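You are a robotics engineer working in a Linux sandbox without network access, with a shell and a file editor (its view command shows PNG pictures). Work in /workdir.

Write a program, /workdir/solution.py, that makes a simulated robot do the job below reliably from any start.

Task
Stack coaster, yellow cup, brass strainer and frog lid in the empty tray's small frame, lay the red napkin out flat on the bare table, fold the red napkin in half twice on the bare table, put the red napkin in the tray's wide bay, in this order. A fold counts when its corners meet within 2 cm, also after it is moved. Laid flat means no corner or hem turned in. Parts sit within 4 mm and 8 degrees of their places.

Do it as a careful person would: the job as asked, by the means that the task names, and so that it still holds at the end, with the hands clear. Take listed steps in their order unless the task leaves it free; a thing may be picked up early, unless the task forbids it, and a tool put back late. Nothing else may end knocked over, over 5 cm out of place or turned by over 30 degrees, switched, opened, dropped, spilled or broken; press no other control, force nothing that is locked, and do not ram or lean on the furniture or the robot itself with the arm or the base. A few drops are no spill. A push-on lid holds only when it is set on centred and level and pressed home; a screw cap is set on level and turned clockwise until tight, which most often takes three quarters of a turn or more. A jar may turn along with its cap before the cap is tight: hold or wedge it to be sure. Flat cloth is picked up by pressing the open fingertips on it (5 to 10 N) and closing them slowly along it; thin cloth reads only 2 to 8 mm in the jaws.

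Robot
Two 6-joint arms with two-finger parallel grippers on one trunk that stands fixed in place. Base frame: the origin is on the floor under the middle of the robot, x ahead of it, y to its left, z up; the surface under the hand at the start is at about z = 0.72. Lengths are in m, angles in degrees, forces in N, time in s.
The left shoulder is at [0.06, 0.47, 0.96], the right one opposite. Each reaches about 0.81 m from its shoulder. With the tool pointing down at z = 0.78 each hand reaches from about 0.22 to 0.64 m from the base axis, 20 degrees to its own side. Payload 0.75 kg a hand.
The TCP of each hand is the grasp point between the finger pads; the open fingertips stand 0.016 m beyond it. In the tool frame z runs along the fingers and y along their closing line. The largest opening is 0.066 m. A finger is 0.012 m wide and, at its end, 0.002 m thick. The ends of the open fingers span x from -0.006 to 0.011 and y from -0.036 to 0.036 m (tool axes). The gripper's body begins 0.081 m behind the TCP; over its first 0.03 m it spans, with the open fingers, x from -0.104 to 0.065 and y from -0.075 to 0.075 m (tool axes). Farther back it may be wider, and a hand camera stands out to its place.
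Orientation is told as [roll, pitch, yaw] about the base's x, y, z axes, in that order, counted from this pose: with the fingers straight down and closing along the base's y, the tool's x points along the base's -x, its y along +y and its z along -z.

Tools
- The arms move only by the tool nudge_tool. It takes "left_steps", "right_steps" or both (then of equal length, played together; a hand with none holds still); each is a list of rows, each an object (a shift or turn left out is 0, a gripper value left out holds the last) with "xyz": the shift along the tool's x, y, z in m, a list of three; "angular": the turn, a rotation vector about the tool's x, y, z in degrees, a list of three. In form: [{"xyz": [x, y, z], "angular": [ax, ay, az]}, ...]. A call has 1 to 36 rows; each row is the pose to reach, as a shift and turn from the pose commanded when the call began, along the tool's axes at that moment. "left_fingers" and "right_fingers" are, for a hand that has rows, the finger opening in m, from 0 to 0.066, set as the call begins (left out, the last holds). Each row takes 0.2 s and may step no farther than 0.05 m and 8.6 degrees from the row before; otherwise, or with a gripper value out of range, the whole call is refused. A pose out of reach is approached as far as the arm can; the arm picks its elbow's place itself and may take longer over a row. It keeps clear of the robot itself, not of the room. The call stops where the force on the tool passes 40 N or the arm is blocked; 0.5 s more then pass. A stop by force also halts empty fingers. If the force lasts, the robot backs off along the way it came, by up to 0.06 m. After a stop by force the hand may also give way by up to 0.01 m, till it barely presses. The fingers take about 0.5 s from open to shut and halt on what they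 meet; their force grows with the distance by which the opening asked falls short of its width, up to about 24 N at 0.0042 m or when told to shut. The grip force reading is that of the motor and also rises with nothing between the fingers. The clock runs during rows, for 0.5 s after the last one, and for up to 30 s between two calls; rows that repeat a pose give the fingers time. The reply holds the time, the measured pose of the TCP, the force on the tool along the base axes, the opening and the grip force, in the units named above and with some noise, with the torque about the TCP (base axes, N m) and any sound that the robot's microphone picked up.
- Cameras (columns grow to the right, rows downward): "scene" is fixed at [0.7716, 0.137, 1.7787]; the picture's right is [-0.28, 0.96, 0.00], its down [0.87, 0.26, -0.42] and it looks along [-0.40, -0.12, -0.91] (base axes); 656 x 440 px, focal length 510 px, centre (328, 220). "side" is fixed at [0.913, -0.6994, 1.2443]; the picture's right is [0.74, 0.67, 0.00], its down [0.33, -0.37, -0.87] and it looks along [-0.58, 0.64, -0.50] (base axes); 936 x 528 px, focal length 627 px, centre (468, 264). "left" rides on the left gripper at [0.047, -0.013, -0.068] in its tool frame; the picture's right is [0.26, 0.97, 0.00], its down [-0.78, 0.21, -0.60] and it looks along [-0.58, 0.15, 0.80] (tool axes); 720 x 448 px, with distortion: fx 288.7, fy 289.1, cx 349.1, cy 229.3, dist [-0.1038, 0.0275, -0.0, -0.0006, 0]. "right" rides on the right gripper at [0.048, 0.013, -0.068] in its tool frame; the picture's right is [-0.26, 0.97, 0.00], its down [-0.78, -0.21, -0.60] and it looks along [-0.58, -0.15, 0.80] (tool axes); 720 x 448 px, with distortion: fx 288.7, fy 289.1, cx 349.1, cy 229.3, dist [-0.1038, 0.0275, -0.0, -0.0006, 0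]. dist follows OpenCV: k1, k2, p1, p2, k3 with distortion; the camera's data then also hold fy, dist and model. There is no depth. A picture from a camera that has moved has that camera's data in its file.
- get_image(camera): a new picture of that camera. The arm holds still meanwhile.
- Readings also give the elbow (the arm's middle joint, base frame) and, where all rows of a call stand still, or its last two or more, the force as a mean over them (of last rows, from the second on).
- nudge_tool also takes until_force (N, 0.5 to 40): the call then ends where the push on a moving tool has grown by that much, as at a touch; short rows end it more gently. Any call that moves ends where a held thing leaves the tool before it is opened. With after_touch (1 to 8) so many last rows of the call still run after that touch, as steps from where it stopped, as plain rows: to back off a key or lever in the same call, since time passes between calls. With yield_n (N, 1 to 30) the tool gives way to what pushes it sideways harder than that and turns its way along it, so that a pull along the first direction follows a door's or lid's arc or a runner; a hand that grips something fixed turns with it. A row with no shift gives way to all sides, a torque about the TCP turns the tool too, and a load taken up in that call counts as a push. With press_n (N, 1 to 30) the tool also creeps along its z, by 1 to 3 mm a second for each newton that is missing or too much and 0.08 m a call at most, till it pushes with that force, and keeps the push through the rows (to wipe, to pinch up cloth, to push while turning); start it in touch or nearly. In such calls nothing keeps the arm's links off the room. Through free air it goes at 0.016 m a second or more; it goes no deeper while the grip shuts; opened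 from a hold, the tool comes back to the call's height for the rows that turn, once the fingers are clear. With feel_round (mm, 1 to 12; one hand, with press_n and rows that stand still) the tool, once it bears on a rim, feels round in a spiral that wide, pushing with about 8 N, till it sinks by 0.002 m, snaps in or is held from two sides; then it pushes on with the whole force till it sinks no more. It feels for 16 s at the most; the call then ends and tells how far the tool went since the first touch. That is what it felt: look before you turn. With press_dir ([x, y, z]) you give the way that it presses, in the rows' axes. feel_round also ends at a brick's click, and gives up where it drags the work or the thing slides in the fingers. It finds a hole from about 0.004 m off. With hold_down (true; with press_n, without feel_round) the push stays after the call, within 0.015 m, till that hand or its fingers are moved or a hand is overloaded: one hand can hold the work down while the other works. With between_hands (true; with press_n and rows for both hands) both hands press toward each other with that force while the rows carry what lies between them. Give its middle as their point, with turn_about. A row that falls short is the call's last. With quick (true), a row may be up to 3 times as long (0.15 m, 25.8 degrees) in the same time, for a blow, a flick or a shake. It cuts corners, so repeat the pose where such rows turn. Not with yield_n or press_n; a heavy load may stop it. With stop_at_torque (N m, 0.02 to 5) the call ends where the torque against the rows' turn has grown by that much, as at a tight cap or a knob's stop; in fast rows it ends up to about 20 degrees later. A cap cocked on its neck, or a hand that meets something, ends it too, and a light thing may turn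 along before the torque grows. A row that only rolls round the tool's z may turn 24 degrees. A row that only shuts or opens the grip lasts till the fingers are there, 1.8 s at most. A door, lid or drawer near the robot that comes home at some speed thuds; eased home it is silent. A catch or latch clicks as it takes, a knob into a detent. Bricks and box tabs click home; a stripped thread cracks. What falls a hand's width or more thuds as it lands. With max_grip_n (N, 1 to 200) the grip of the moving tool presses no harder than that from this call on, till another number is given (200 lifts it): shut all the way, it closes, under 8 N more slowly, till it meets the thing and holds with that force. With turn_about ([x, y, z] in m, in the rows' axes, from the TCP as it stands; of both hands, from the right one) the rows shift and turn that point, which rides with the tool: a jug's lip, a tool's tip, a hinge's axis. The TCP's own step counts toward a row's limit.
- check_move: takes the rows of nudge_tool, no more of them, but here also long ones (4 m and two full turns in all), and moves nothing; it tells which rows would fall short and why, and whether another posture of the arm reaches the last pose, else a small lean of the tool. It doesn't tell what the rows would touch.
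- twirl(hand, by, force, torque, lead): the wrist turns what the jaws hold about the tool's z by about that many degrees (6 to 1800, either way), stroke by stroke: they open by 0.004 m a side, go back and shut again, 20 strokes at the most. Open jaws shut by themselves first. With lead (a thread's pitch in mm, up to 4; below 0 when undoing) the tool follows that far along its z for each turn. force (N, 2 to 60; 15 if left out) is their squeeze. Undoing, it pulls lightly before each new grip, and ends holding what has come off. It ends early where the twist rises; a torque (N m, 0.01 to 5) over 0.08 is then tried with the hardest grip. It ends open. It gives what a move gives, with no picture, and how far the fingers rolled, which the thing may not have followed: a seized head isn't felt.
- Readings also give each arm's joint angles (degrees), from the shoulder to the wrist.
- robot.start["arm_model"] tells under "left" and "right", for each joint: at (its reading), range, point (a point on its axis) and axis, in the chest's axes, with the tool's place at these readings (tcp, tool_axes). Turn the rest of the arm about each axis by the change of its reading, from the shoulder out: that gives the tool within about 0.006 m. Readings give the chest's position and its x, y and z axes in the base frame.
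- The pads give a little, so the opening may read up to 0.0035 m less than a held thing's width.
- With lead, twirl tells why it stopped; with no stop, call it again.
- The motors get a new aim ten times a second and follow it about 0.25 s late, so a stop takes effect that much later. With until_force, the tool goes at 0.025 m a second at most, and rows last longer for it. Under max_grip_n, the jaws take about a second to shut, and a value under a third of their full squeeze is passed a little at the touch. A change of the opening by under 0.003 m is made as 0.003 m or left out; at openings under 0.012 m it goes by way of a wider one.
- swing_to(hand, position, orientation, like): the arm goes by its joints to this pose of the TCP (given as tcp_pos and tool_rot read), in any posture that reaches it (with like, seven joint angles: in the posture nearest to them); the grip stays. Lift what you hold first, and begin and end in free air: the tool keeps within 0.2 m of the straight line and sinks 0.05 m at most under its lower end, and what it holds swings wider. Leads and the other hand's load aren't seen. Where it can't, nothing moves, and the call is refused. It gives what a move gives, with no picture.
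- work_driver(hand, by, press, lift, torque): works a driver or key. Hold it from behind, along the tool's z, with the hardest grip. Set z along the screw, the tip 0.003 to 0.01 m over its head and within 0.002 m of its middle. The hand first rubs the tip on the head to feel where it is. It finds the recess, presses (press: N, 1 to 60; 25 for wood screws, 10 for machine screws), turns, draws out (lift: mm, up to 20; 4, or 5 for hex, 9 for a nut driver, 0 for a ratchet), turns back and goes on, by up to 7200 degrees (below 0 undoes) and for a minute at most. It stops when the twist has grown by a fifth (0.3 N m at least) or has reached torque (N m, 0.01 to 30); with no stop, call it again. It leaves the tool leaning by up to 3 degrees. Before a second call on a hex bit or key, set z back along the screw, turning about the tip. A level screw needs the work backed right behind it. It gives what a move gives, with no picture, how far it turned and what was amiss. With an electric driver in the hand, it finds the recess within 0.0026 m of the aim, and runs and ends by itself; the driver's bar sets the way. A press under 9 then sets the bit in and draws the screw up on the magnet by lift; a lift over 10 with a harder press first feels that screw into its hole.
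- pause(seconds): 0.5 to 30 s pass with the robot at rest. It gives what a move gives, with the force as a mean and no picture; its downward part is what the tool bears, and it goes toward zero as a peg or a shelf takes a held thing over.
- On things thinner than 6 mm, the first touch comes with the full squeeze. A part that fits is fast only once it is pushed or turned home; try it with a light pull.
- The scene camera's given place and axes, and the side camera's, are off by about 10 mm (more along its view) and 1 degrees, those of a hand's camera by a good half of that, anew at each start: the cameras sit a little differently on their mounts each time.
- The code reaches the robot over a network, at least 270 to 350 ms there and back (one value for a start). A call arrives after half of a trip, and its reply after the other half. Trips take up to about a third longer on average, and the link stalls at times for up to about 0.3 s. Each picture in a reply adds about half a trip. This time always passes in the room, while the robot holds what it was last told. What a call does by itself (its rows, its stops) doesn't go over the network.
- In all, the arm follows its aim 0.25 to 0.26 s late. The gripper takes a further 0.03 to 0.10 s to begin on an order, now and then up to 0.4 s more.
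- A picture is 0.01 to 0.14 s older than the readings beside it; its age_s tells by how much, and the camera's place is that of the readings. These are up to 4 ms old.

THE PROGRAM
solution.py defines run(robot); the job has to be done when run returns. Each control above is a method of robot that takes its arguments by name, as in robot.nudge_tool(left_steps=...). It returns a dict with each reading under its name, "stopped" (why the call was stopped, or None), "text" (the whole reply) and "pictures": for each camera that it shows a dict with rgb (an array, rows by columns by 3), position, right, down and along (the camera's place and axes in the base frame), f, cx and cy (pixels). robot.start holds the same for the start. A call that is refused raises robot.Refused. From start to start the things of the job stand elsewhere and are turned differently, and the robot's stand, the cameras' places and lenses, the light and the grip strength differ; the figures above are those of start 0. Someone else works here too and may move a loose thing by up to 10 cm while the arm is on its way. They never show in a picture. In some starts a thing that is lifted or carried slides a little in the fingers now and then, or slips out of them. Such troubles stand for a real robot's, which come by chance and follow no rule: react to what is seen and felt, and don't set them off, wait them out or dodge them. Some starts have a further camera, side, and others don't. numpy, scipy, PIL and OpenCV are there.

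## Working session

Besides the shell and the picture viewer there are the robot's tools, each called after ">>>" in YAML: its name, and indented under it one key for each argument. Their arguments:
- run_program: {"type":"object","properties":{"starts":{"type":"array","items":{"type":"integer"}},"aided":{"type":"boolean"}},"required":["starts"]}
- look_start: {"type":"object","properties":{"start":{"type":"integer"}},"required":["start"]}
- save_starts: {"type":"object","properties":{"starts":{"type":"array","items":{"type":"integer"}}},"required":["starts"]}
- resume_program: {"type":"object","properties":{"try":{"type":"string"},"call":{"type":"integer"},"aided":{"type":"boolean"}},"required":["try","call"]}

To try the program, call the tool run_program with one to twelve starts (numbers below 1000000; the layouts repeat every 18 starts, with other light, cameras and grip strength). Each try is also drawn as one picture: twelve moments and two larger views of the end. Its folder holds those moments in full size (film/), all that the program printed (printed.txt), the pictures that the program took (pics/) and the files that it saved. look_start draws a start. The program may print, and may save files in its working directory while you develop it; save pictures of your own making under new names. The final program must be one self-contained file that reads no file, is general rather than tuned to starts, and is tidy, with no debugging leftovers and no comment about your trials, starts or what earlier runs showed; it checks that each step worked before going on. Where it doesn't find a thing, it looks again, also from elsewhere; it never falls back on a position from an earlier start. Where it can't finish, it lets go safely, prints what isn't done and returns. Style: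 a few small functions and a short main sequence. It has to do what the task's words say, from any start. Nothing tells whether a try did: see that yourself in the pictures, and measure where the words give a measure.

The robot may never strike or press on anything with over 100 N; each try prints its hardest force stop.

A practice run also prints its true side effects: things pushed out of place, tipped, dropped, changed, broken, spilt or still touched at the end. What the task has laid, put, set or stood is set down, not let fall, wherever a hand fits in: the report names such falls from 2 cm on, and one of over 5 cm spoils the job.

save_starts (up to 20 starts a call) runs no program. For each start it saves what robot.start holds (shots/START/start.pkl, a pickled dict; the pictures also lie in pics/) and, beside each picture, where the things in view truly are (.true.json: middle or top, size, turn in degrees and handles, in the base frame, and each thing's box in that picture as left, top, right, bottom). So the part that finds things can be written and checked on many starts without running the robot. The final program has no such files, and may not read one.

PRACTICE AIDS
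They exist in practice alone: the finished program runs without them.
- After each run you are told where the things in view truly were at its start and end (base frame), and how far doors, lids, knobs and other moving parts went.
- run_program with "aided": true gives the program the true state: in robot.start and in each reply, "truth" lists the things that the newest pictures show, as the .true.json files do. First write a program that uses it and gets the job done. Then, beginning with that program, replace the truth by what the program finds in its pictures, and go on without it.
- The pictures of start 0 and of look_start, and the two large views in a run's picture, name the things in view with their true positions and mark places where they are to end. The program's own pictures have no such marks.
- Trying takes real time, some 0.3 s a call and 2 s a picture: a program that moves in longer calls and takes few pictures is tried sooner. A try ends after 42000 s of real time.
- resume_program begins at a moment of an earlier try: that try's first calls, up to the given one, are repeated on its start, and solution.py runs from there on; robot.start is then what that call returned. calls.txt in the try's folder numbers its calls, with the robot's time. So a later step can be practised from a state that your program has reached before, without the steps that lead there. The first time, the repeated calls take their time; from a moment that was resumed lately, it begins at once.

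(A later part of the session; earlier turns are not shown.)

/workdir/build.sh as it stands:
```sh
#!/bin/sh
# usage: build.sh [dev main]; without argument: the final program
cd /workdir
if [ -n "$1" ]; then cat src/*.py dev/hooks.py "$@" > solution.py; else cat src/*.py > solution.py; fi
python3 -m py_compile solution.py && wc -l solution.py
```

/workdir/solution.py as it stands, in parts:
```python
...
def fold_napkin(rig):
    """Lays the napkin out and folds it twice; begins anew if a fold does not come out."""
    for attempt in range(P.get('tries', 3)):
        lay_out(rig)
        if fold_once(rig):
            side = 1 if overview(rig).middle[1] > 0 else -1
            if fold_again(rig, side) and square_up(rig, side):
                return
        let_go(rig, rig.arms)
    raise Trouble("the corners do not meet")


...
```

```bash
cd /workdir; cat src/f_cloth.py; cat dev/pt.py dev/x31.py dev/st.py dev/hooks.py dev/log2.py dev/var.py dev/x21.py
```

```text
# ---------------------------------------------------------------- seeing and gripping the napkin

SIDE = 0.268                 # length of a hem as it lies
HOLD = 0.121                 # half the distance between two hands that hold a hem by its corners


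class Outline:
    """The napkin's outline in a square area of a picture, taken to lie at a height over the table."""

    def __init__(self, view, middle, half, height=0.003):
        cell = max(0.0007, half / 280)
        points = grid(middle[:2] - half, middle[:2] + half, cell, height)
        tints, seen = view.from_above(points)
        red = ndimage.binary_opening(seen & (tints[..., 0] - tints[..., 1] > .4))
        rims = cv2.findContours(red.astype(np.uint8), cv2.RETR_EXTERNAL, cv2.CHAIN_APPROX_NONE)[0]
        rim = max(rims, key=cv2.contourArea, default=np.zeros((1, 1, 2), np.int32))
        column, row = rim[:, 0].T
        run = np.r_[0, np.cumsum(norm(np.diff(points[row, column], axis=0)))]
        even = np.searchsorted(run, np.arange(0, run[-1] + 1e-6, 0.001)).clip(0, len(run) - 1)
        self.rim = points[row, column][even]
        self.real = ndimage.binary_erosion(seen, iterations=4)[row, column][even]
        self.area = cv2.contourArea(rim) * cell ** 2
        inside = cv2.fillPoly(np.zeros(red.shape, np.uint8), [rim], 1)
        self.middle = points[inside > 0].mean(0)
        self.inner = points[::4, ::4][ndimage.distance_transform_edt(inside)[::4, ::4] * cell > .026]

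    def tips(self, span=22, widest=125):
        """Its corners anticlockwise, each a point and the heading into the cloth, as judged over span mm of rim."""
        back, ahead = (unit(np.roll(self.rim, step, 0) - self.rim) for step in (span, -span))
        sharp = np.where(np.cross(ahead, back)[:, 2] > 0, dot(back, ahead), -1) + 1e-9 * np.arange(len(back))
        peaks = (sharp == ndimage.maximum_filter1d(sharp, 2 * span, mode="wrap")) & (sharp > np.cos(np.radians(widest)))
        found = []
        for index in np.flatnonzero(peaks & ndimage.minimum_filter1d(self.real, span, mode="wrap")):
            near, inward = np.take(self.rim, index + np.arange(-6, 7), 0, mode="wrap"), back[index] + ahead[index]
            found.append((near[np.argmin(near @ inward)], heading(inward)))
        return found

    def tip_near(self, point, within, **options):
        """The corner that is nearest to a point, or None."""
        near = [tip for tip in self.tips(**options) if norm((tip[0] - point)[:2]) < within]
        return min(near, key=lambda tip: norm((tip[0] - point)[:2]), default=None)

    def farthest(self, corner, way):
        """The point of the rim near a corner that lies farthest along a way; None if that is out of sight."""
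        near = norm((self.rim - corner)[:, :2]) < .045
        index = np.argmax(self.rim @ way + near)
        return self.rim[index] if near[index] and self.real[index] else None

    def fills(self, length, width, slack):
        """Whether it is about a rectangle of this size."""
        size = sorted(cv2.minAreaRect(self.rim[:, :2].astype(np.float32))[1])
        return np.allclose(size, [width, length], atol=slack) and self.area > (.92 - 6 * slack) * size[0] * size[1]

    def corners(self):
        """Its outermost points near left, near right, far right and far left."""
        yaw = wrap(cv2.minAreaRect(self.rim[:, :2].astype(np.float32))[2], 90)
        return np.array([self.rim[np.argmax(self.rim @ toward(yaw + 135 + 90 * k))] for k in range(4)])


def overview(rig, height=0.003):
    """The napkin's outline in the scene picture."""
    return Outline(look_over(rig), np.array([rig.room.edge + .2, TRAY.place[1] - .3]), 0.5, height)


def pinch_pose(tip, inward, bite, yaw, lean):
    """The fingertips on the table either side of a corner, reaching in from its tip as far as the bite."""
    pose = hand_pose([0, 0, 0], yaw, lean)
    end = apply(pose, np.outer(np.linspace(-.006, .011, 18), [1, 0, 0]))
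    low = end[:, 2].min()
    return shifted(pose, at_height(tip + toward(inward) * (bite - max(end[end[:, 2] < low + .003] @ toward(inward))), -low))


def stance(rig, arm, tip, inward, width=0.05, bite=0.023, lean=10, outward=False):
    """What the easiest pinch of a corner costs, and its pose as a function of the corner's place."""
    options = [(2 * abs(turn_) + abs(tilt - lean), inward + 180 * outward + turn_, tilt)
               for turn_ in range(-30, 31, 5) for tilt in range(-20, 51, 5)]
    poses = np.array([pinch_pose(tip, inward, bite, yaw, tilt) for _, yaw, tilt in options])
    over = rig.room.arm_strain(arm, poses, width)[1].max(1)
    brink = poses[:, 0, 3] - np.abs(poses[:, 0, 1]) * width / 2 < rig.room.edge
    costs = np.array([cost for cost, *_ in options]) + 3000 * np.maximum(over + .003, 0) + NO_WAY * (brink | (over > .005))
    return costs.min(), lambda place: pinch_pose(place, inward, bite, *options[costs.argmin()][1:])


def has_cloth(*arms):
    return all(.0006 < arm.width < .012 for arm in arms)


def close_ups(rig, corners, width):
    """Looks at a corner with each hand, and returns where they truly are; None if one is not there."""
    rig.travel({arm: aimed(at_height(tip, 0), yaw, -5, .08) for arm, (tip, yaw) in corners.items()}, over=.1, grip=width)
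    found = {arm: Outline(rig.look(arm), tip, .07).tip_near(tip, .03) for arm, (tip, _) in corners.items()}
    return found if all(found.values()) else None


def sweep(rig, goals, width):
    """Sets the open fingertips on the table and shuts them on the cloth between them."""
    rig.steer(lifted(goals, .03), give=(0.003, 10, 10, 5), grip=width, max_grip_n=200)
    rig.lower(goals, hover=.014, within=.002)
    for arm in goals:
        rig.press(arm, 6, 3)
        arm.floor = np.clip(arm.tip[2] - goals[arm][2, 3] + .001, -.005, .002)
        for force in (6, 4, 3):
            if arm.width > .012:
                rig.press(arm, force, 2, grip=0)
    return has_cloth(*goals)


def pinch_corners(rig, corners):
    """Takes a corner of a single layer in each hand."""
    found = close_ups(rig, {arm: (tip, heading(stance(rig, arm, tip, inward)[1](tip)[:3, 1]) - 90)
                            for arm, (tip, inward) in corners.items()}, 0.05)
    if found is None:
        return False
    plans = {arm: stance(rig, arm, found[arm][0], corners[arm][1]) for arm in found}
    return all(cost < NO_WAY for cost, _ in plans.values()) and sweep(
        rig, {arm: pose(found[arm][0]) for arm, (_, pose) in plans.items()}, 0.05)


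def let_go(rig, arms, width=0.045):
    rig.stay(arms, grip=width)
    rig.steer(lifted(now(arms), .05), give=FREE, speed=0.08)


def hem(rig, site, ahead, height, lean):
    """Both hands holding a hem by its corners, ahead of a point and at a height."""
    return {arm: hand_pose(site + [ahead, HOLD * side, height + arm.floor], -45 * side, lean)
            for arm, side in zip(rig.arms, (1, -1))}
def pointing(tip,h,slope,roll): return hand_pose(tip,h,90-slope)@frame(turn(UP*np.radians(roll)))
def shovel(low,h,slope,roll,w=OPEN):
    return pointing(np.array(low)+(toward(h)*np.sin(np.radians(slope))+UP*np.cos(np.radians(slope)))*(w/2+.002),h,slope,roll)
def lowtip(a): return min([apply(a.pose,[0,s*(a.width/2+.002),0]) for s in (1,-1)],key=lambda q:q[2])
def inhand(a,p): return mm((p-a.tip)@a.pose[:3,:3])
def jj(a): return np.degrees(a.joints[3:]).round().astype(int).tolist()
def scoop(R,rig,a,edge,h,slope,roll,Q,idx):
    """edge: point on the hem where the finger goes in"""
    F=lambda d,z,w=OPEN:{a:shovel(edge+toward(h)*d+UP*z,h,slope,roll,w)}; back=Q.get('back',.012); c0=tc(False); z=Q.get('zc',-.002)
    rel=lambda:((lowtip(a)-edge)@level([0,0,0],h)[:3,:3]*1000).round(1).tolist(); L=[]
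    rig.move(F(-back,.03),speed=.06); rig.move(F(-back,.012),speed=.04); rig.move(F(-back,z),speed=.02,free=False); L.append(rel())
    for d in Q.get('ds',(.008,.024)):
        rig.move(F(d,z),speed=Q.get('speed',.03),free=False); R.get_image(camera=a.side); L.append((rel(),mm((tc(False)-c0)[idx])))
    rig.stay([a],grip=0,max_grip_n=200); c=tc(); log('RES scoop',a.side[0],*L); log('RES   w',a.width,'tip',loc(a.tip-edge,h),'moved',mm((c-c0)[idx]),'in',[inhand(a,p) for p in c[idx]],jj(a))
def run(robot):
    Q=popq(); R,rig,tag,X=begin(robot); HAS.update(rig=rig,o1=X.get('o1'))
    try:
        c=c0=tc(); o=HAS['o1']; near={rig.left:o[0],rig.right:o[2]}; far={rig.left:o[1],rig.right:o[3]}; S={rig.left:1,rig.right:-1}
        log('RES corners',mm(c[o]-[0,0,TABLE]))
        e=Q.get('e',.014); slope=Q.get('slope',40); G={}; H={}
        for a,s in S.items():
            u=unit((c[near[a]]-c[far[a]])*[1,1,0]); G[a]=at_height(c[far[a]]+u*e,0); H[a]=wrap(heading(u)+s*(90-Q.get('a',5)))
        rig.travel({a:shovel(G[a]-toward(H[a])*.008+UP*.05,H[a],slope,-90*S[a]) for a in S},over=.14,grip=OPEN)
        for a in S: scoop(R,rig,a,G[a],H[a],slope,-90*S[a],Q,[far[a]])
        if not has_cloth(*rig.arms): raise Trouble('no cloth')
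        d=Q.get('d',.022); way=[]; p0={a:a.tip for a in S}; p1={a:at_height(c[near[a]],Q.get('z',.008))+unit((c[far[a]]-c[near[a]])*[1,1,0])*(e+Q.get('short',0))+unit((c[o[0]]-c[o[2]])*[1,1,0])*-S[a]*d for a in S}
        for k,(s,z) in enumerate(Q.get('path',[(.12,.05),(.3,.09),(.5,.115),(.68,.108),(.83,.085),(.94,.052),(.99,.025),(1,0)])):
            t=min(1,(k+1)/7)
            way.append({a:pointing(at_height(p0[a]+(p1[a]-p0[a])*s,max(z,p1[a][2]-TABLE)),H[a]+(-S[a]*Q.get('h1',85)-H[a])*t,slope+(Q.get('s1',75)-slope)*t,(-90+180*t)*S[a]) for a in S})
        rig.steer(*way[:3],speed=.07); c=tc(); log('RES mid',[jj(a) for a in S],mm((c-c0)[[o[0],o[2]]]),[inhand(a,c[far[a]]) for a in S])
        rig.steer(*way[3:-1],speed=.07); c=tc(); log('RES low',[jj(a) for a in S],mm((c-c0)[[o[0],o[2]]]),[show(a.pose) for a in S])
        rig.steer(way[-1],speed=.03); c=tc(); log('RES down',[mm(a.tip-p1[a]) for a in S],[mm(c[far[a]]-c[near[a]]) for a in S],[inhand(a,c[far[a]]) for a in S]); R.get_image(camera='left')
        rig.stay(rig.arms,grip=Q.get('open',.02)); c=tc(); log('RES open',[mm(c[far[a]]-c[near[a]]) for a in S])
        rig.steer({a:shifted(a.pose,UP*.04+[0,S[a]*Q.get('out',.015),0]) for a in S},speed=.04); rig.steer(lifted(now(rig.arms),.05),give=FREE)
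        ol=overview(rig); c=tc(); log('RES F1',[mm(c[far[a]]-c[near[a]]) for a in S],'B',mm((c-c0)[[o[0],o[2]]]),tn()); top(rig.look(),ol.middle); save(rig,'t1',o1=o)
    except Trouble as e: log('RES Trouble',e); tc()
    except Exception: log('RES Error',traceback.format_exc()[-600:])
    dump(R)
# ---- states and cloth logging
def skey(r): return f"/workdir/states/{r['t']:.1f}_{r['left_joint angles'][0]:.0f}_{r['right_joint angles'][1]:.0f}.pkl"
def save(rig,tag,**extra):
    R=SPY[0]; rig.stay(rig.arms); M=(*rig.arms,rig.stand)
    pickle.dump(dict(err=[a.error for a in M],poses=[th.pose for th in THINGS],boxes=rig.room.boxes,edge=rig.room.edge,woods=[a.wood for a in M],model=R.start['arm_model'],n=R.n,tag=tag,extra=extra,floor=[a.floor for a in rig.arms],play=[a.play for a in rig.arms],sent=[a.sent for a in rig.arms]),open(skey(R.last),'wb'))
    log('RES state',tag,R.n)
def begin(robot,force=None):
    R=Spy(robot); SPY.append(R)
    if R.start['t']<1: return R,Rig(R),None,{}
    import glob
    key=lambda f:np.array([float(x) for x in f.split('/')[-1][:-4].split('_')])
    fs=sorted(glob.glob('/workdir/states/*.pkl'),key=lambda f:np.abs(key(f)-key(skey(R.start))).sum())
    if force: fs=glob.glob(f'/workdir/states/{force}*.pkl')
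    log('state file',fs[0],skey(R.start))
    S=pickle.load(open(fs[0],'rb')); R.start=dict(R.start); R.start['arm_model']=S['model']; rig=Rig(R); R.n=S['n']
    for a,e,w in zip((*rig.arms,rig.stand),S['err'],S['woods']): a.error,a.wood=e,w
    for th,p in zip(THINGS,S['poses']): th.put(p)
    for a,p,s in zip(rig.arms,S.get('play',[]),S.get('sent',[])):
        if not force: a.play,a.sent=p,s
    for a,f in zip(rig.arms,S.get('floor',[])): a.floor=f
    rig.room.boxes,rig.room.edge=S['boxes'],S['edge']
    return R,rig,S['tag'],S['extra']
HAS={}
def tc(pic=True):
    """true corners in the model's frame"""
    R=SPY[0]
    if pic:
        if HAS.get('side',True):
            try: R.get_image(camera='side')
            except Exception: HAS['side']=False; R.n-=0
        if not HAS.get('side',True): R.get_image(camera='scene')
    if 'red napkin' not in R.T: return np.zeros((4,3))
    g=(TRAY.place-tfoot(TRAY))*[1,1,0]
    return np.array(R.T['red napkin']['own_corners'])+np.nan_to_num(g)
def tn(): t=SPY[0].T.get('red napkin',{}); return t.get('lies_open'),t.get('top_z')
def sloc(st,v): v=np.asarray(v); return mm([v@st.along,v@st.across,v[2]])
def nearest(c,p): return int(np.argmin(norm((c-p)[:,:2])))
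def wide(c): return int(max(norm(a-b) for a in c for b in c)*1000)
TOPS=[]
def top(view,mid,h=.003,r=.16):
    x,y=np.meshgrid(np.arange(r,-r,-r/150),np.arange(r,-r,-r/150),indexing='ij'); pts=np.dstack([x+mid[0],y+mid[1],0*x+TABLE+h])
    im=sample(view.rgb,view.project(pts)).copy(); TOPS.append(im); cv2.imwrite(f'top{len(TOPS):02d}.png',im[...,::-1])
# ---- dev hooks
import sys, re, pickle, os, time, builtins, traceback
np.set_printoptions(precision=4,suppress=True,linewidth=200)
T0=time.time(); LOGF=open('dev.txt','w')
def log(*a):
    print(*a,file=LOGF); LOGF.flush()
class Spy:
    def __init__(s,robot):
        s.r=robot; s.start=robot.start; s.Refused=robot.Refused; s.n=0; s.T={}; s.last=robot.start; s.see(robot.start); s.pics=[]
    def see(s,r):
        for t in r.get('truth',[]) or []: s.T[t['name']]=t
    def nudge_tool(s,**k):
        s.n+=1; r=s.r.nudge_tool(**k); s.see(r); s.last=r
        hs=[h for h in ('left','right') if h+'_steps' in k]
        log(f"#{s.n} t={r['t']} rt={time.time()-T0:.0f}",len(k[hs[0]+'_steps']),{a:b for a,b in k.items() if 'steps' not in a},*[f"{h[0]}:{r[h+'_tcp_pos']}{r[h+'_tool_rot']} F{r[h+'_force']} w{r[h+'_grip_width']}" for h in hs],r['stopped'] or '',[l for l in r['text'].split('\n') if not re.match(r't:|(left|right)_(tcp_pos|tool_rot|force|torque|grip_width|grip_force|joint angles|elbow):|chest |stops so|\w+ joints allow',l)] or '')
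        return r
    def get_image(s,**k):
        s.n+=1; r=s.r.get_image(**k); s.see(r); log(f'#{s.n} pic',k)
        s.pics.append((s.n,k['camera'],{a:b for a,b in s.last.items() if a not in('pictures','arm_model')},{a:b for a,b in r['pictures'][k['camera']].items() if a!='rgb'},r.get('truth')))
        return r
    def __getattr__(s,a):
        def f(**k):
            s.n+=1; r=getattr(s.r,a)(**k); log(f'#{s.n}',a,r['text'][:300] if a=='check_move' else ''); return r
        return f
def load_cal(rig,run):
    for arm in rig.arms:
        p=pickle.load(open(f'/workdir/{run}/p2_{arm.side}.pkl','rb'))[0]
        arm.error=np.r_[p[:6],p[18:21],p[6:12]]
        arm.error[4]+=p[16]*0.0
def nap(R,*cams):
    for c in cams or ['scene']: R.get_image(camera=c)
    t=R.T['red napkin']; log('NAP',t['own_corners'],t['lies_open'],t['top_z']); return np.array(t['own_corners'])
JL=[]
_move=Rig.move
def _spy_move(self,*st,**k):
    pre={a:(a.joints.copy(),a.play.copy()) for a in st[0]}; ok=_move(self,*st,**k)
    for a,g in st[-1].items():
        log('   miss',a.side[0],((a.tip-g[:3,3])*1000).round(1))
    return ok
Rig.move=_spy_move
def devrig(robot,run='runs/003_start0',start=0):
    R=Spy(robot)
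    if 'arm_model' not in R.start:
        log('no arm model'); R.start=dict(R.start); R.start['arm_model']=pickle.load(open(f'/workdir/shots/{start}/start.pkl','rb'))['arm_model']
    rig=Rig(R)
    if run: load_cal(rig,run)
    import glob,json
    T={t['name']:t for f in glob.glob(f'/workdir/shots/{start}/pics/*.true.json') for t in json.load(open(f))['things']}
    t=np.array(T['guest tray']['centre']); d=T['bamboo dish']; room=rig.room
    room.put('tray',t,[.095,.14,.008]); room.put('stack',[t[0],t[1]-.0915,.775],[.026,.026,.055])
    room.put('dish',d['centre'],[.086,.086,.011],d['yaw']); room.put('crate',[t[0]+.115+.2,t[1]+.04+.2,.875],[.2,.2,.155])
    return R,rig
def diag(c,i):
    d=unit(unit((c[i-1]-c[i])*[1,1,0])+unit((c[(i+1)%4]-c[i])*[1,1,0])); return d
def sides(c): return (norm((c-np.roll(c,-1,0))[:,:2])*1000).round(), (norm((c-np.roll(c,2,0))[:2,:2])*1000).round()
def hview(R,arm): return View(R.get_image(camera=arm.side)['pictures'][arm.side],arm)
def redpts(v,h=.002):
    t=v.tints-v.mount.wood; m=((t[...,0]-t[...,1]>.3)&(v.rgb[...,0]>50)&(t[...,1]<.05)).astype(np.uint8); m=cv2.morphologyEx(m,cv2.MORPH_OPEN,np.ones((3,3)))
    cs=cv2.findContours(m,cv2.RETR_EXTERNAL,cv2.CHAIN_APPROX_NONE)[0]
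    return v.ground(max(cs,key=cv2.contourArea)[:,0],h)
def popq():
    L=open('/workdir/dev/q.txt').read().strip().split('\n'); open('/workdir/dev/q.txt','w').write('\n'.join(L[1:])+'\n'); log('RES Q',L[0]); return eval(L[0])
EDGE=.011; FLOOR={'left':.0005,'right':.005}
def cpose(p,yaw,lean):
    g=hand_pose(np.zeros(3),yaw,lean); return shifted(g,np.array(p)-apply(g,[EDGE,0,0]))
def spose(a,corner,yaw,lean,bite,z=0):
    for le in np.arange(lean,61,2.):
        inn=min(.017,.003/np.tan(np.radians(max(le,1))))
        g=cpose(at_height(np.array([corner[0],corner[1],0])+toward(yaw)*(bite-inn),FLOOR[a.side]+z),yaw,le)
        if norm(apply(g,[0,0,-.216])-a.shoulder)<.572: return g
    log('RES FAR',a.side,corner,yaw,z); return g
def up(G,z): return {a:shifted(g,UP*z) for a,g in G.items()}
def dsweep(R,rig,G,w=.05,press=6,pic=False,**k):
    rig.move(up(G,.06),up(G,.02),grip=w); rig.move(up(G,-.001),speed=.05,free=False)
    for a,g in G.items():
        d0=(a.tip-g[:3,3])*1000
        rig.press(a,press,3); d1=(a.tip-g[:3,3])*1000
        if pic: R.get_image(camera=a.side)
        rig.press(a,press,2,0)
        log('RES sweep',a.side,d0.round(),d1.round(),((a.tip-g[:3,3])*1000).round(),'w',a.width)
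        if pic: R.get_image(camera=a.side)
    return all(a.width>.0006 for a in G)
def pair(rig,mid,psi,half,z,lean,bite=.023,spread=45):
    """poses that put the held corners at mid +- half across heading psi"""
    mid=np.array([mid[0],mid[1],0]); le=lean if np.ndim(lean) else (lean,lean)
    return {a:spose(a,mid+s*half*toward(psi+90),psi-s*spread,l,bite,z) for a,s,l in zip(rig.arms,(1,-1),le)}
def seecorner(R,a,guess,yaw,h=.004,r=.05):
    P=redpts(hview(R,a),h); P=P[norm((P-guess)[:,:2])<r]; p=P[np.argmin(P@toward(yaw))]; log('RES see',a.side,((p-guess)*1000).round()[:2]); return p
def scenepts(R):
    return redpts(View(R.get_image(camera='scene')['pictures']['scene'],Stand()))
def span(rig): return norm(rig.left.tip-rig.right.tip)
def rpose(a,p,yaw,lean):
    """nearest pose in reach"""
    best=None
    for dy in (0,10,-10,20,-20,30,-30,40,-40):
        for le in np.arange(lean,50,3.):
            g=hand_pose(p,yaw+dy,le)
            if norm(apply(g,[0,0,-.216])-a.shoulder)<.57:
                cost=abs(dy)+1.2*(le-lean)
                if best is None or cost<best[0]: best=(cost,g)
                break
    if best is None: log('RES FAR',a.side,p); return g
    return best[1]
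def tips(rig,mid,psi,half,z,lean,spread=45):
    return {a:rpose(a,at_height(np.array([*mid[:2],0])+s*half*toward(psi+90),z+FLOOR[a.side]),psi-s*spread,lean) for a,s in zip(rig.arms,(1,-1))}
def spread4(c): return (max(norm(a-b) for a in c for b in c)*1000).round(), ((c-c.mean(0))*1000).round().tolist()
def tilted(tip,yaw,to,tilt):
    """heading yaw, fingers tilted toward heading `to`"""
    return frame(turn(-toward(to+90)*np.radians(tilt))@hand_pose(tip,yaw)[:3,:3],tip)
def mm(v): return (np.asarray(v)*1000).round().astype(int).tolist()
def loc(v,psi): return mm(np.asarray(v)@level([0,0,0],psi)[:3,:3])
def show(P):
    z=P[:3,2]; return f"hd{heading(P[:3,1])-90:.0f} t{np.degrees(np.arccos(min(1,-z[2]))):.0f}>{heading(z):.0f}"
_ease=Rig.ease
def _spy_ease(self,st,*a,**k):
    e,w=_ease(self,st,*a,**k); log('RES  STRAIN' if w>.003 and sys._getframe(1).f_code.co_name=='steer' else '   ease',round(w*1000,1),[show(p) for p in e[-1].values()]); return e,w
Rig.ease=_spy_ease
def rolled(a,low,h,tilt,w,cam=1):
    """lower fingertip at low, pointing toward heading h"""
    v=toward(h)*np.cos(np.radians(tilt))+UP*np.sin(np.radians(tilt))
    return tilted(np.array(low)+v*(w/2+.002),h+90*cam,h,tilt)
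NAMES={'guest tray':TRAY,'bamboo dish':DISH,'wooden coaster':COASTER,'yellow guest cup':CUP,'brass strainer':STRAINER,'frog lid':LID}

TN={v:k for k,v in NAMES.items()}; SPY=[]
def tfoot(th):
    t=SPY[0].T.get(TN[th]); return np.array([*t['centre'][:2],t['foot_top_z'][0]]) if t else np.full(3,np.nan)
def trel(th):
    """true foot relative to the true seat"""
    t=SPY[0].T.get(TN[th]); return mm(tfoot(th)-tfoot(TRAY)-[0,-.094,SEAT[th]]),t.get('tilt'),round(wrap(t['yaw']+90,180),1) if th is COASTER else ''
def wrapfn(name,after):
    f=globals()[name]
    def g(*a,**k):
        try: r=f(*a,**k)
        except Trouble as e: log('RES',name,'Trouble',e); raise
        try: after(r,*a,**k)
        except Exception: log('RES hookerr',traceback.format_exc()[-300:])
        return r
    globals()[name]=g
def dump(R): pickle.dump(({k:v for k,v in R.start.items() if k!='pictures'},R.pics),open('log.pkl','wb'))
def h_draw(r,rig,o,site): c=tc(); log('RES heap',mm(c-site),tn())
wrapfn('draw_out',h_draw)
def h_shake(r,rig,o,site): c=tc(); log('RES shake',mm(c-site),tn()); top(look_over(rig),c.mean(0),r=.22)
wrapfn('shake_out',h_shake)
def h_far(r,rig,o,site): log('RES  far',[(a.side[0],mm(g[:2,3]),show(g)) for a,g in r.items()])
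wrapfn('far_grips',h_far)
def h_near(r,rig,o): c=tc(False); log('RES  near',r and [(nearest(c,t[0]),mm([min(norm((c-t[0])[:,:2]))])) for t in r])
wrapfn('near_hem',h_near)
def rectof(o):
    (_,wh,a)=cv2.minAreaRect(o.rim[:,:2].astype(np.float32)); c=o.corners(); return mm(sorted(wh)),round(wrap(a,90)),round(o.area/wh[0]/wh[1],2),mm(norm(c-np.roll(c,1,0)))
_lo=look_over
def look_over(rig): HAS['view']=_lo(rig); return HAS['view']
def h_over(r,rig,h=None):
    HAS['ol']=r; log('RES  overview',round(r.area,4),*rectof(r),tn())
wrapfn('overview',h_over)
def h_close(r,rig,corners,w):
    c=tc(False); log('RES  close',r and [(a.side[0],nearest(c,t[0]),mm(t[0]-c[nearest(c,t[0])]),round(t[1])) for a,t in r.items()])
wrapfn('close_ups',h_close)
def h_sweep(r,rig,goals,w):
    c=tc(); c=c[HAS['o1']] if w>.06 else c
    log('RES  sweep',r,[(a.side[0],a.width,show(g),mm(a.tip-g[:3,3]),[mm((p-a.tip)@a.pose[:3,:3]) for p in c if norm(p-a.tip)<.05]) for a,g in goals.items()])
wrapfn('sweep',h_sweep)
def h_spread(r,rig,site): c=tc(); log('RES  spread',sides(c),tn())
wrapfn('spread',h_spread)
def h_trail(r,rig,site): log('RES  trails',r)
wrapfn('trails_flat',h_trail)
def sv(t,**X):
    save(HAS['rig'],t,o1=HAS.get('o1'),**X)
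    if P.get('stop')==t: raise Trouble('stop')
def h_lay(r,rig):
    r=HAS['ol'].corners(); c=tc(False); o=[nearest(c,p) for p in r]; HAS['o1']=[o[k] for k in (0,3,1,2)]; c=c[o]
    log('RES laid',o,mm(norm(c-np.roll(c,1,0))),mm(norm(c-np.roll(c,2,0))[:2]),mm(c[:,2]-TABLE),tn()); shot()
TOPS=[]
def top(view,mid,h=.003,r=.16):
    x,y=np.meshgrid(np.arange(r,-r,-r/150),np.arange(r,-r,-r/150),indexing='ij'); pts=np.dstack([x+mid[0],y+mid[1],0*x+TABLE+h])
    im=sample(view.rgb,view.project(pts)).copy(); TOPS.append(im); cv2.imwrite(f'top{len(TOPS):02d}.png',im[...,::-1])
def shot(): top(HAS['view'],HAS['ol'].middle)
def mtilt(a): return round(float(np.degrees(np.arcsin(a.pose[2,1]))),1)
def DBG(n,*a):
    rig=HAS['rig']
    if n=='before':
        goals,w=a; ax=unit(goals[rig.left][:3,1]*[1,1,0]); HAS['ax']=ax=ax*np.sign(ax[0]+ax[1]); c=HAS['c0']=tc(); L,R_=rig.arms; HAS['tl']={x:[mtilt(x)] for x in rig.arms}
        HAS['own']=own=(L,L,R_,R_) if abs(ax[0])>.7 else [max(rig.arms,key=lambda x:goals[x][0,3])]*4; log('RES  before',mm([(c[i]-goals[x][:3,3])@ax for i,x in zip(HAS['o1'],own)]))
    if n=='stage':
        for x in rig.arms: HAS['tl'][x].append(mtilt(x))
        log('RES   st',[mm((x.tip-g[:3,3])@g[:3,:2]) for x,g in a[0].items()])
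    if n=='land': log('RES   land',a[0].side[0],mm((a[0].tip-a[1][:3,3])@a[1][:3,:3]),mtilt(a[0]))
    if n=='drawn': log('RES  drawn',a[0].side[0],mm(a[1]))
    if n=='grips': log('RES  grips',a[0],mm([a[1],norm(a[2][0]-a[2][1])]))
    if n=='down': HAS['end']=a[0]; log('RES  down',a[0][:2].round(3),mm([norm(rig.left.tip-rig.right.tip)]),[show(x.pose) for x in rig.arms],[x.width for x in rig.arms])
def h_f1(r,rig):
    c=tc(); o=HAS['o1']; log('RES F1',r,'T-B left',mm(c[o[1]]-c[o[0]]),'right',mm(c[o[3]]-c[o[2]])); shot()
def h_pl(r,rig,goals,*_):
    c=tc(); ax=HAS['ax']; o=HAS['o1']; log('RES  tilts',*HAS['tl'].values())
    log('RES pinch',[round(a.width*1000,1) for a in rig.arms],'hand',mm([(a.tip-g[:3,3])@ax for a,g in goals.items()]),'moved',mm((c-HAS['c0'])[o]@ax),'now',mm([(c[i]-x.tip)@ax for i,x in zip(o,HAS['own'])]))
wrapfn('pinch_line',h_pl)
def dfz(c,out,side):
    q=((c[HAS['o1']]-at_height(c.mean(0),0))@level([0,0,0],out)[:3,:3]).T
    return f"3D {wide(c)} xy {wide(c*[1,1,0])} diag {mm(q[0])} fan {mm(q[1]*side)} z {mm(q[2])}"
def h_f2(r,rig,side): log('RES F2',r,side,dfz(tc(),45*side,side)); shot()
def h_sq(r,rig,side): log('RES SQ',r,dfz(tc(),45,side)); shot()
def dg(c,o,yaw): return mm((c[HAS['o1']]-o)@level([0,0,0],yaw)[:3,:3])
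def h_oc(r,rig,arm,g,out): c=tc(False); log('RES  corner',r is not None and (mm(r-g)[:2],dg(c,r,out)))
wrapfn('open_corner',h_oc)
def h_lift(r,rig,arm,side): c=tc(); log('RES  lifted',r,wide(c),arm.width,[mm((p-arm.tip)@arm.pose[:3,:3]) for p in c[HAS['o1']]])
wrapfn('lift_packet',h_lift)
def h_stow(r,rig):
    top(HAS['view'],apply(TRAY.pose,[0,.02,0]),.01); c=tc(); t=SPY[0].T['red napkin']; g=(TRAY.place-tfoot(TRAY))*[1,1,0]; bay=apply(TRAY.pose,[0,.044,0])
    b=(np.array(t['corners'])+g-bay)[:,:2]; log('RES STOW',dfz(c,-45,1),'box',mm(b.min(0)),mm(b.max(0)),tn())
wrapfn('stow',h_stow)
def staged(name,hook,tag):
    wrapfn(name,hook); f=globals()[name]
    def g(rig,*a):
        r=f(rig,*a)
        if r is None or r: sv(tag,args=a)
        return r
    globals()[name]=g
staged('lay_out',h_lay,'laid'); staged('fold_once',h_f1,'t1'); staged('fold_again',h_f2,'t2'); staged('square_up',h_sq,'sq')
VAR=dict(y1=[.045,.045,-.045],iron=[0,1],tries=[2])
def variant(robot):
    r=np.random.default_rng(int(robot.start['pictures']['scene']['rgb'].sum())); return {k:v[int(r.integers(len(v)))] for k,v in VAR.items()}
def run(robot):
    P.update(popq() if robot.start['t']>1 else variant(robot)); log('RES P',P)
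    R,rig,tag,X=begin(robot,P.get('force')); HAS.update(rig=rig,o1=X.get('o1'))
    try:
        if tag is None:
            survey(rig)
            for p in PARTS: stack(rig,p)
            park(rig); rig.look(); log('RES final',[trel(p)[:2] for p in PARTS]); sv('stacked'); tag='stacked'
        if P.get('shake'): shake_out(rig,overview(rig),lay_site(rig.room)); tag='stacked'
        if tag=='t1':
            side=1 if overview(rig).middle[1]>0 else -1; X['args']=(side,); tag='t2' if fold_again(rig,side) else 'stacked'
        if tag=='t2': tag='sq' if square_up(rig,*X.get('args',(X.get('side'),))) else 'stacked'
        if tag!='sq': fold_napkin(rig)
        stow(rig)
    except Trouble as e: log('RES Trouble',e); tc()
    except Exception: log('RES Error',traceback.format_exc()[-600:])
    dump(R)
```

```bash
cd /workdir; ls bak/src_166; grep -n "def fold_napkin" -A22 bak/src_166/h_fold.py; cat bak/src_166/*.py > tmp/fb.py; ls bak/src_166/i_main.py 2>/dev/null || cat src/i_main.py >> tmp/fb.py; cp tmp/fb.py solution.py; python3 -m py_compile solution.py; python3 -m pyflakes solution.py 2>/dev/null | head; tail -45 solution.py
```

```text
a_base.py
b1_room.py
b2_robot.py
c_vision.py
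d_survey.py
e_stack.py
f_cloth.py
g_lay.py
h_fold.py
    rig.steer(*[{arm: shifted(grip, UP * rise + ahead * far)} for rise, far in ((.015, 0), (.015, .03), (.006, .035))], speed=0.05)
    let_go(rig, [arm], .04)
    return True


def stow(rig, guess, outward):
    """Lays the folded napkin in the tray's wide bay."""
    corner, yaw = apply(TRAY.pose, [.066, -.022, .007]), TRAY.yaw - 45
    if not (gather(rig, guess, outward) and lift_packet(rig, outward)):
        return let_go(rig, [rig.left])
    rig.steer(lifted(now([rig.left]), .09), {rig.left: hand_pose(corner - toward(yaw) * .12 + UP * .31, yaw, 15)}, free=False)
    return lay_packet(rig, corner, yaw)


def DBG(*a):
    pass


# ---------------------------------------------------------------- the job

def withdraw(rig):
    """Sets down whatever the hands still hold, and takes them clear."""
    for arm in rig.arms:
        if .0006 < arm.width < .059:
            floor = rig.room.top_near(arm.tip, .03) + .003
            rig.move({arm: shifted(arm.pose, UP * min(0, floor - arm.tip[2]))}, speed=0.04, free=False, until_force=10)
            rig.stay([arm], grip=OPEN)
            rig.move(lifted(now([arm]), .06), speed=0.06)
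    park(rig)


def run(robot):
    rig = Rig(robot)
    steps = {"find the things": survey,
             **{f"stack the {part.name}": partial(stack, part=part) for part in PARTS},
             "lay out and fold the napkin": fold_napkin,
             "put the napkin in the tray": stow}
    try:
        for name in list(steps):
            steps[name](rig)
            del steps[name]
    except Trouble as trouble:
        print(f"Not done: {'; '.join(steps)}. Reason: {trouble}.")
        with suppress(Trouble):
            withdraw(rig)
```

```bash
cd /workdir; cp -r src bak/src_175; ./build.sh; sed -i "s/P.get('tries', 3)/1/" solution.py; python3 -m py_compile solution.py && echo ok
```

```text
1694 solution.py
ok
```

>>> run_program:
  starts: [78]

```text
start 78: the program ran to its end; ended at 743 s after 391 calls; force stops 0; side effects: none; picture: runs/176_start78/film.png
truly, at the start (base frame, m): wooden coaster middle [0.521, 0.301, 0.728], turned -104.0 degrees; yellow guest cup middle [0.517, 0.064, 0.745], turned 151.0 degrees; brass strainer middle [0.365, 0.107, 0.736], turned -150.0 degrees; frog lid middle [0.296, 0.016, 0.737], turned 139.0 degrees; red napkin middle [0.418, -0.284, 0.738], its own corners [[0.331, -0.224, 0.749], [0.35, -0.361, 0.748], [0.507, -0.345, 0.725], [0.477, -0.197, 0.73]], 31% lying open; bare table top [0.443, 0.04, 0.72], turned -90.0 degrees; tray's wide bay top [0.335, 0.364, 0.726], turned -90.0 degrees; bamboo dish middle [0.421, -0.285, 0.731], turned -80.0 degrees; guest tray middle [0.335, 0.32, 0.728], turned -90.0 degrees; spare wooden slat middle [0.641, 0.385, 0.886], turned -90.0 degrees
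truly, at the end (base frame, m): wooden coaster middle [0.335, 0.223, 0.734], turned -90.0 degrees; yellow guest cup middle [0.335, 0.222, 0.765], turned 119.0 degrees; brass strainer middle [0.335, 0.223, 0.784], turned 153.0 degrees; frog lid middle [0.335, 0.223, 0.811], turned 63.0 degrees; red napkin middle [0.355, -0.044, 0.727], its own corners [[0.433, -0.122, 0.725], [0.408, -0.137, 0.726], [0.431, -0.068, 0.721], [0.412, -0.085, 0.721]], 29% lying open; bare table top [0.443, 0.04, 0.72], turned -90.0 degrees; tray's wide bay top [0.335, 0.362, 0.726], turned -90.0 degrees; guest tray middle [0.335, 0.318, 0.728], turned -90.0 degrees; bamboo dish middle [0.421, -0.285, 0.731], turned -80.0 degrees
truly, parts that move: tea scale tare button slides from 0 (shut) to 2 (open) mm: -0 at the start, -0 to -0 on the way, -0 at the end
Not done: lay out and fold the napkin; put the napkin in the tray. Reason: the corners do not meet.
```

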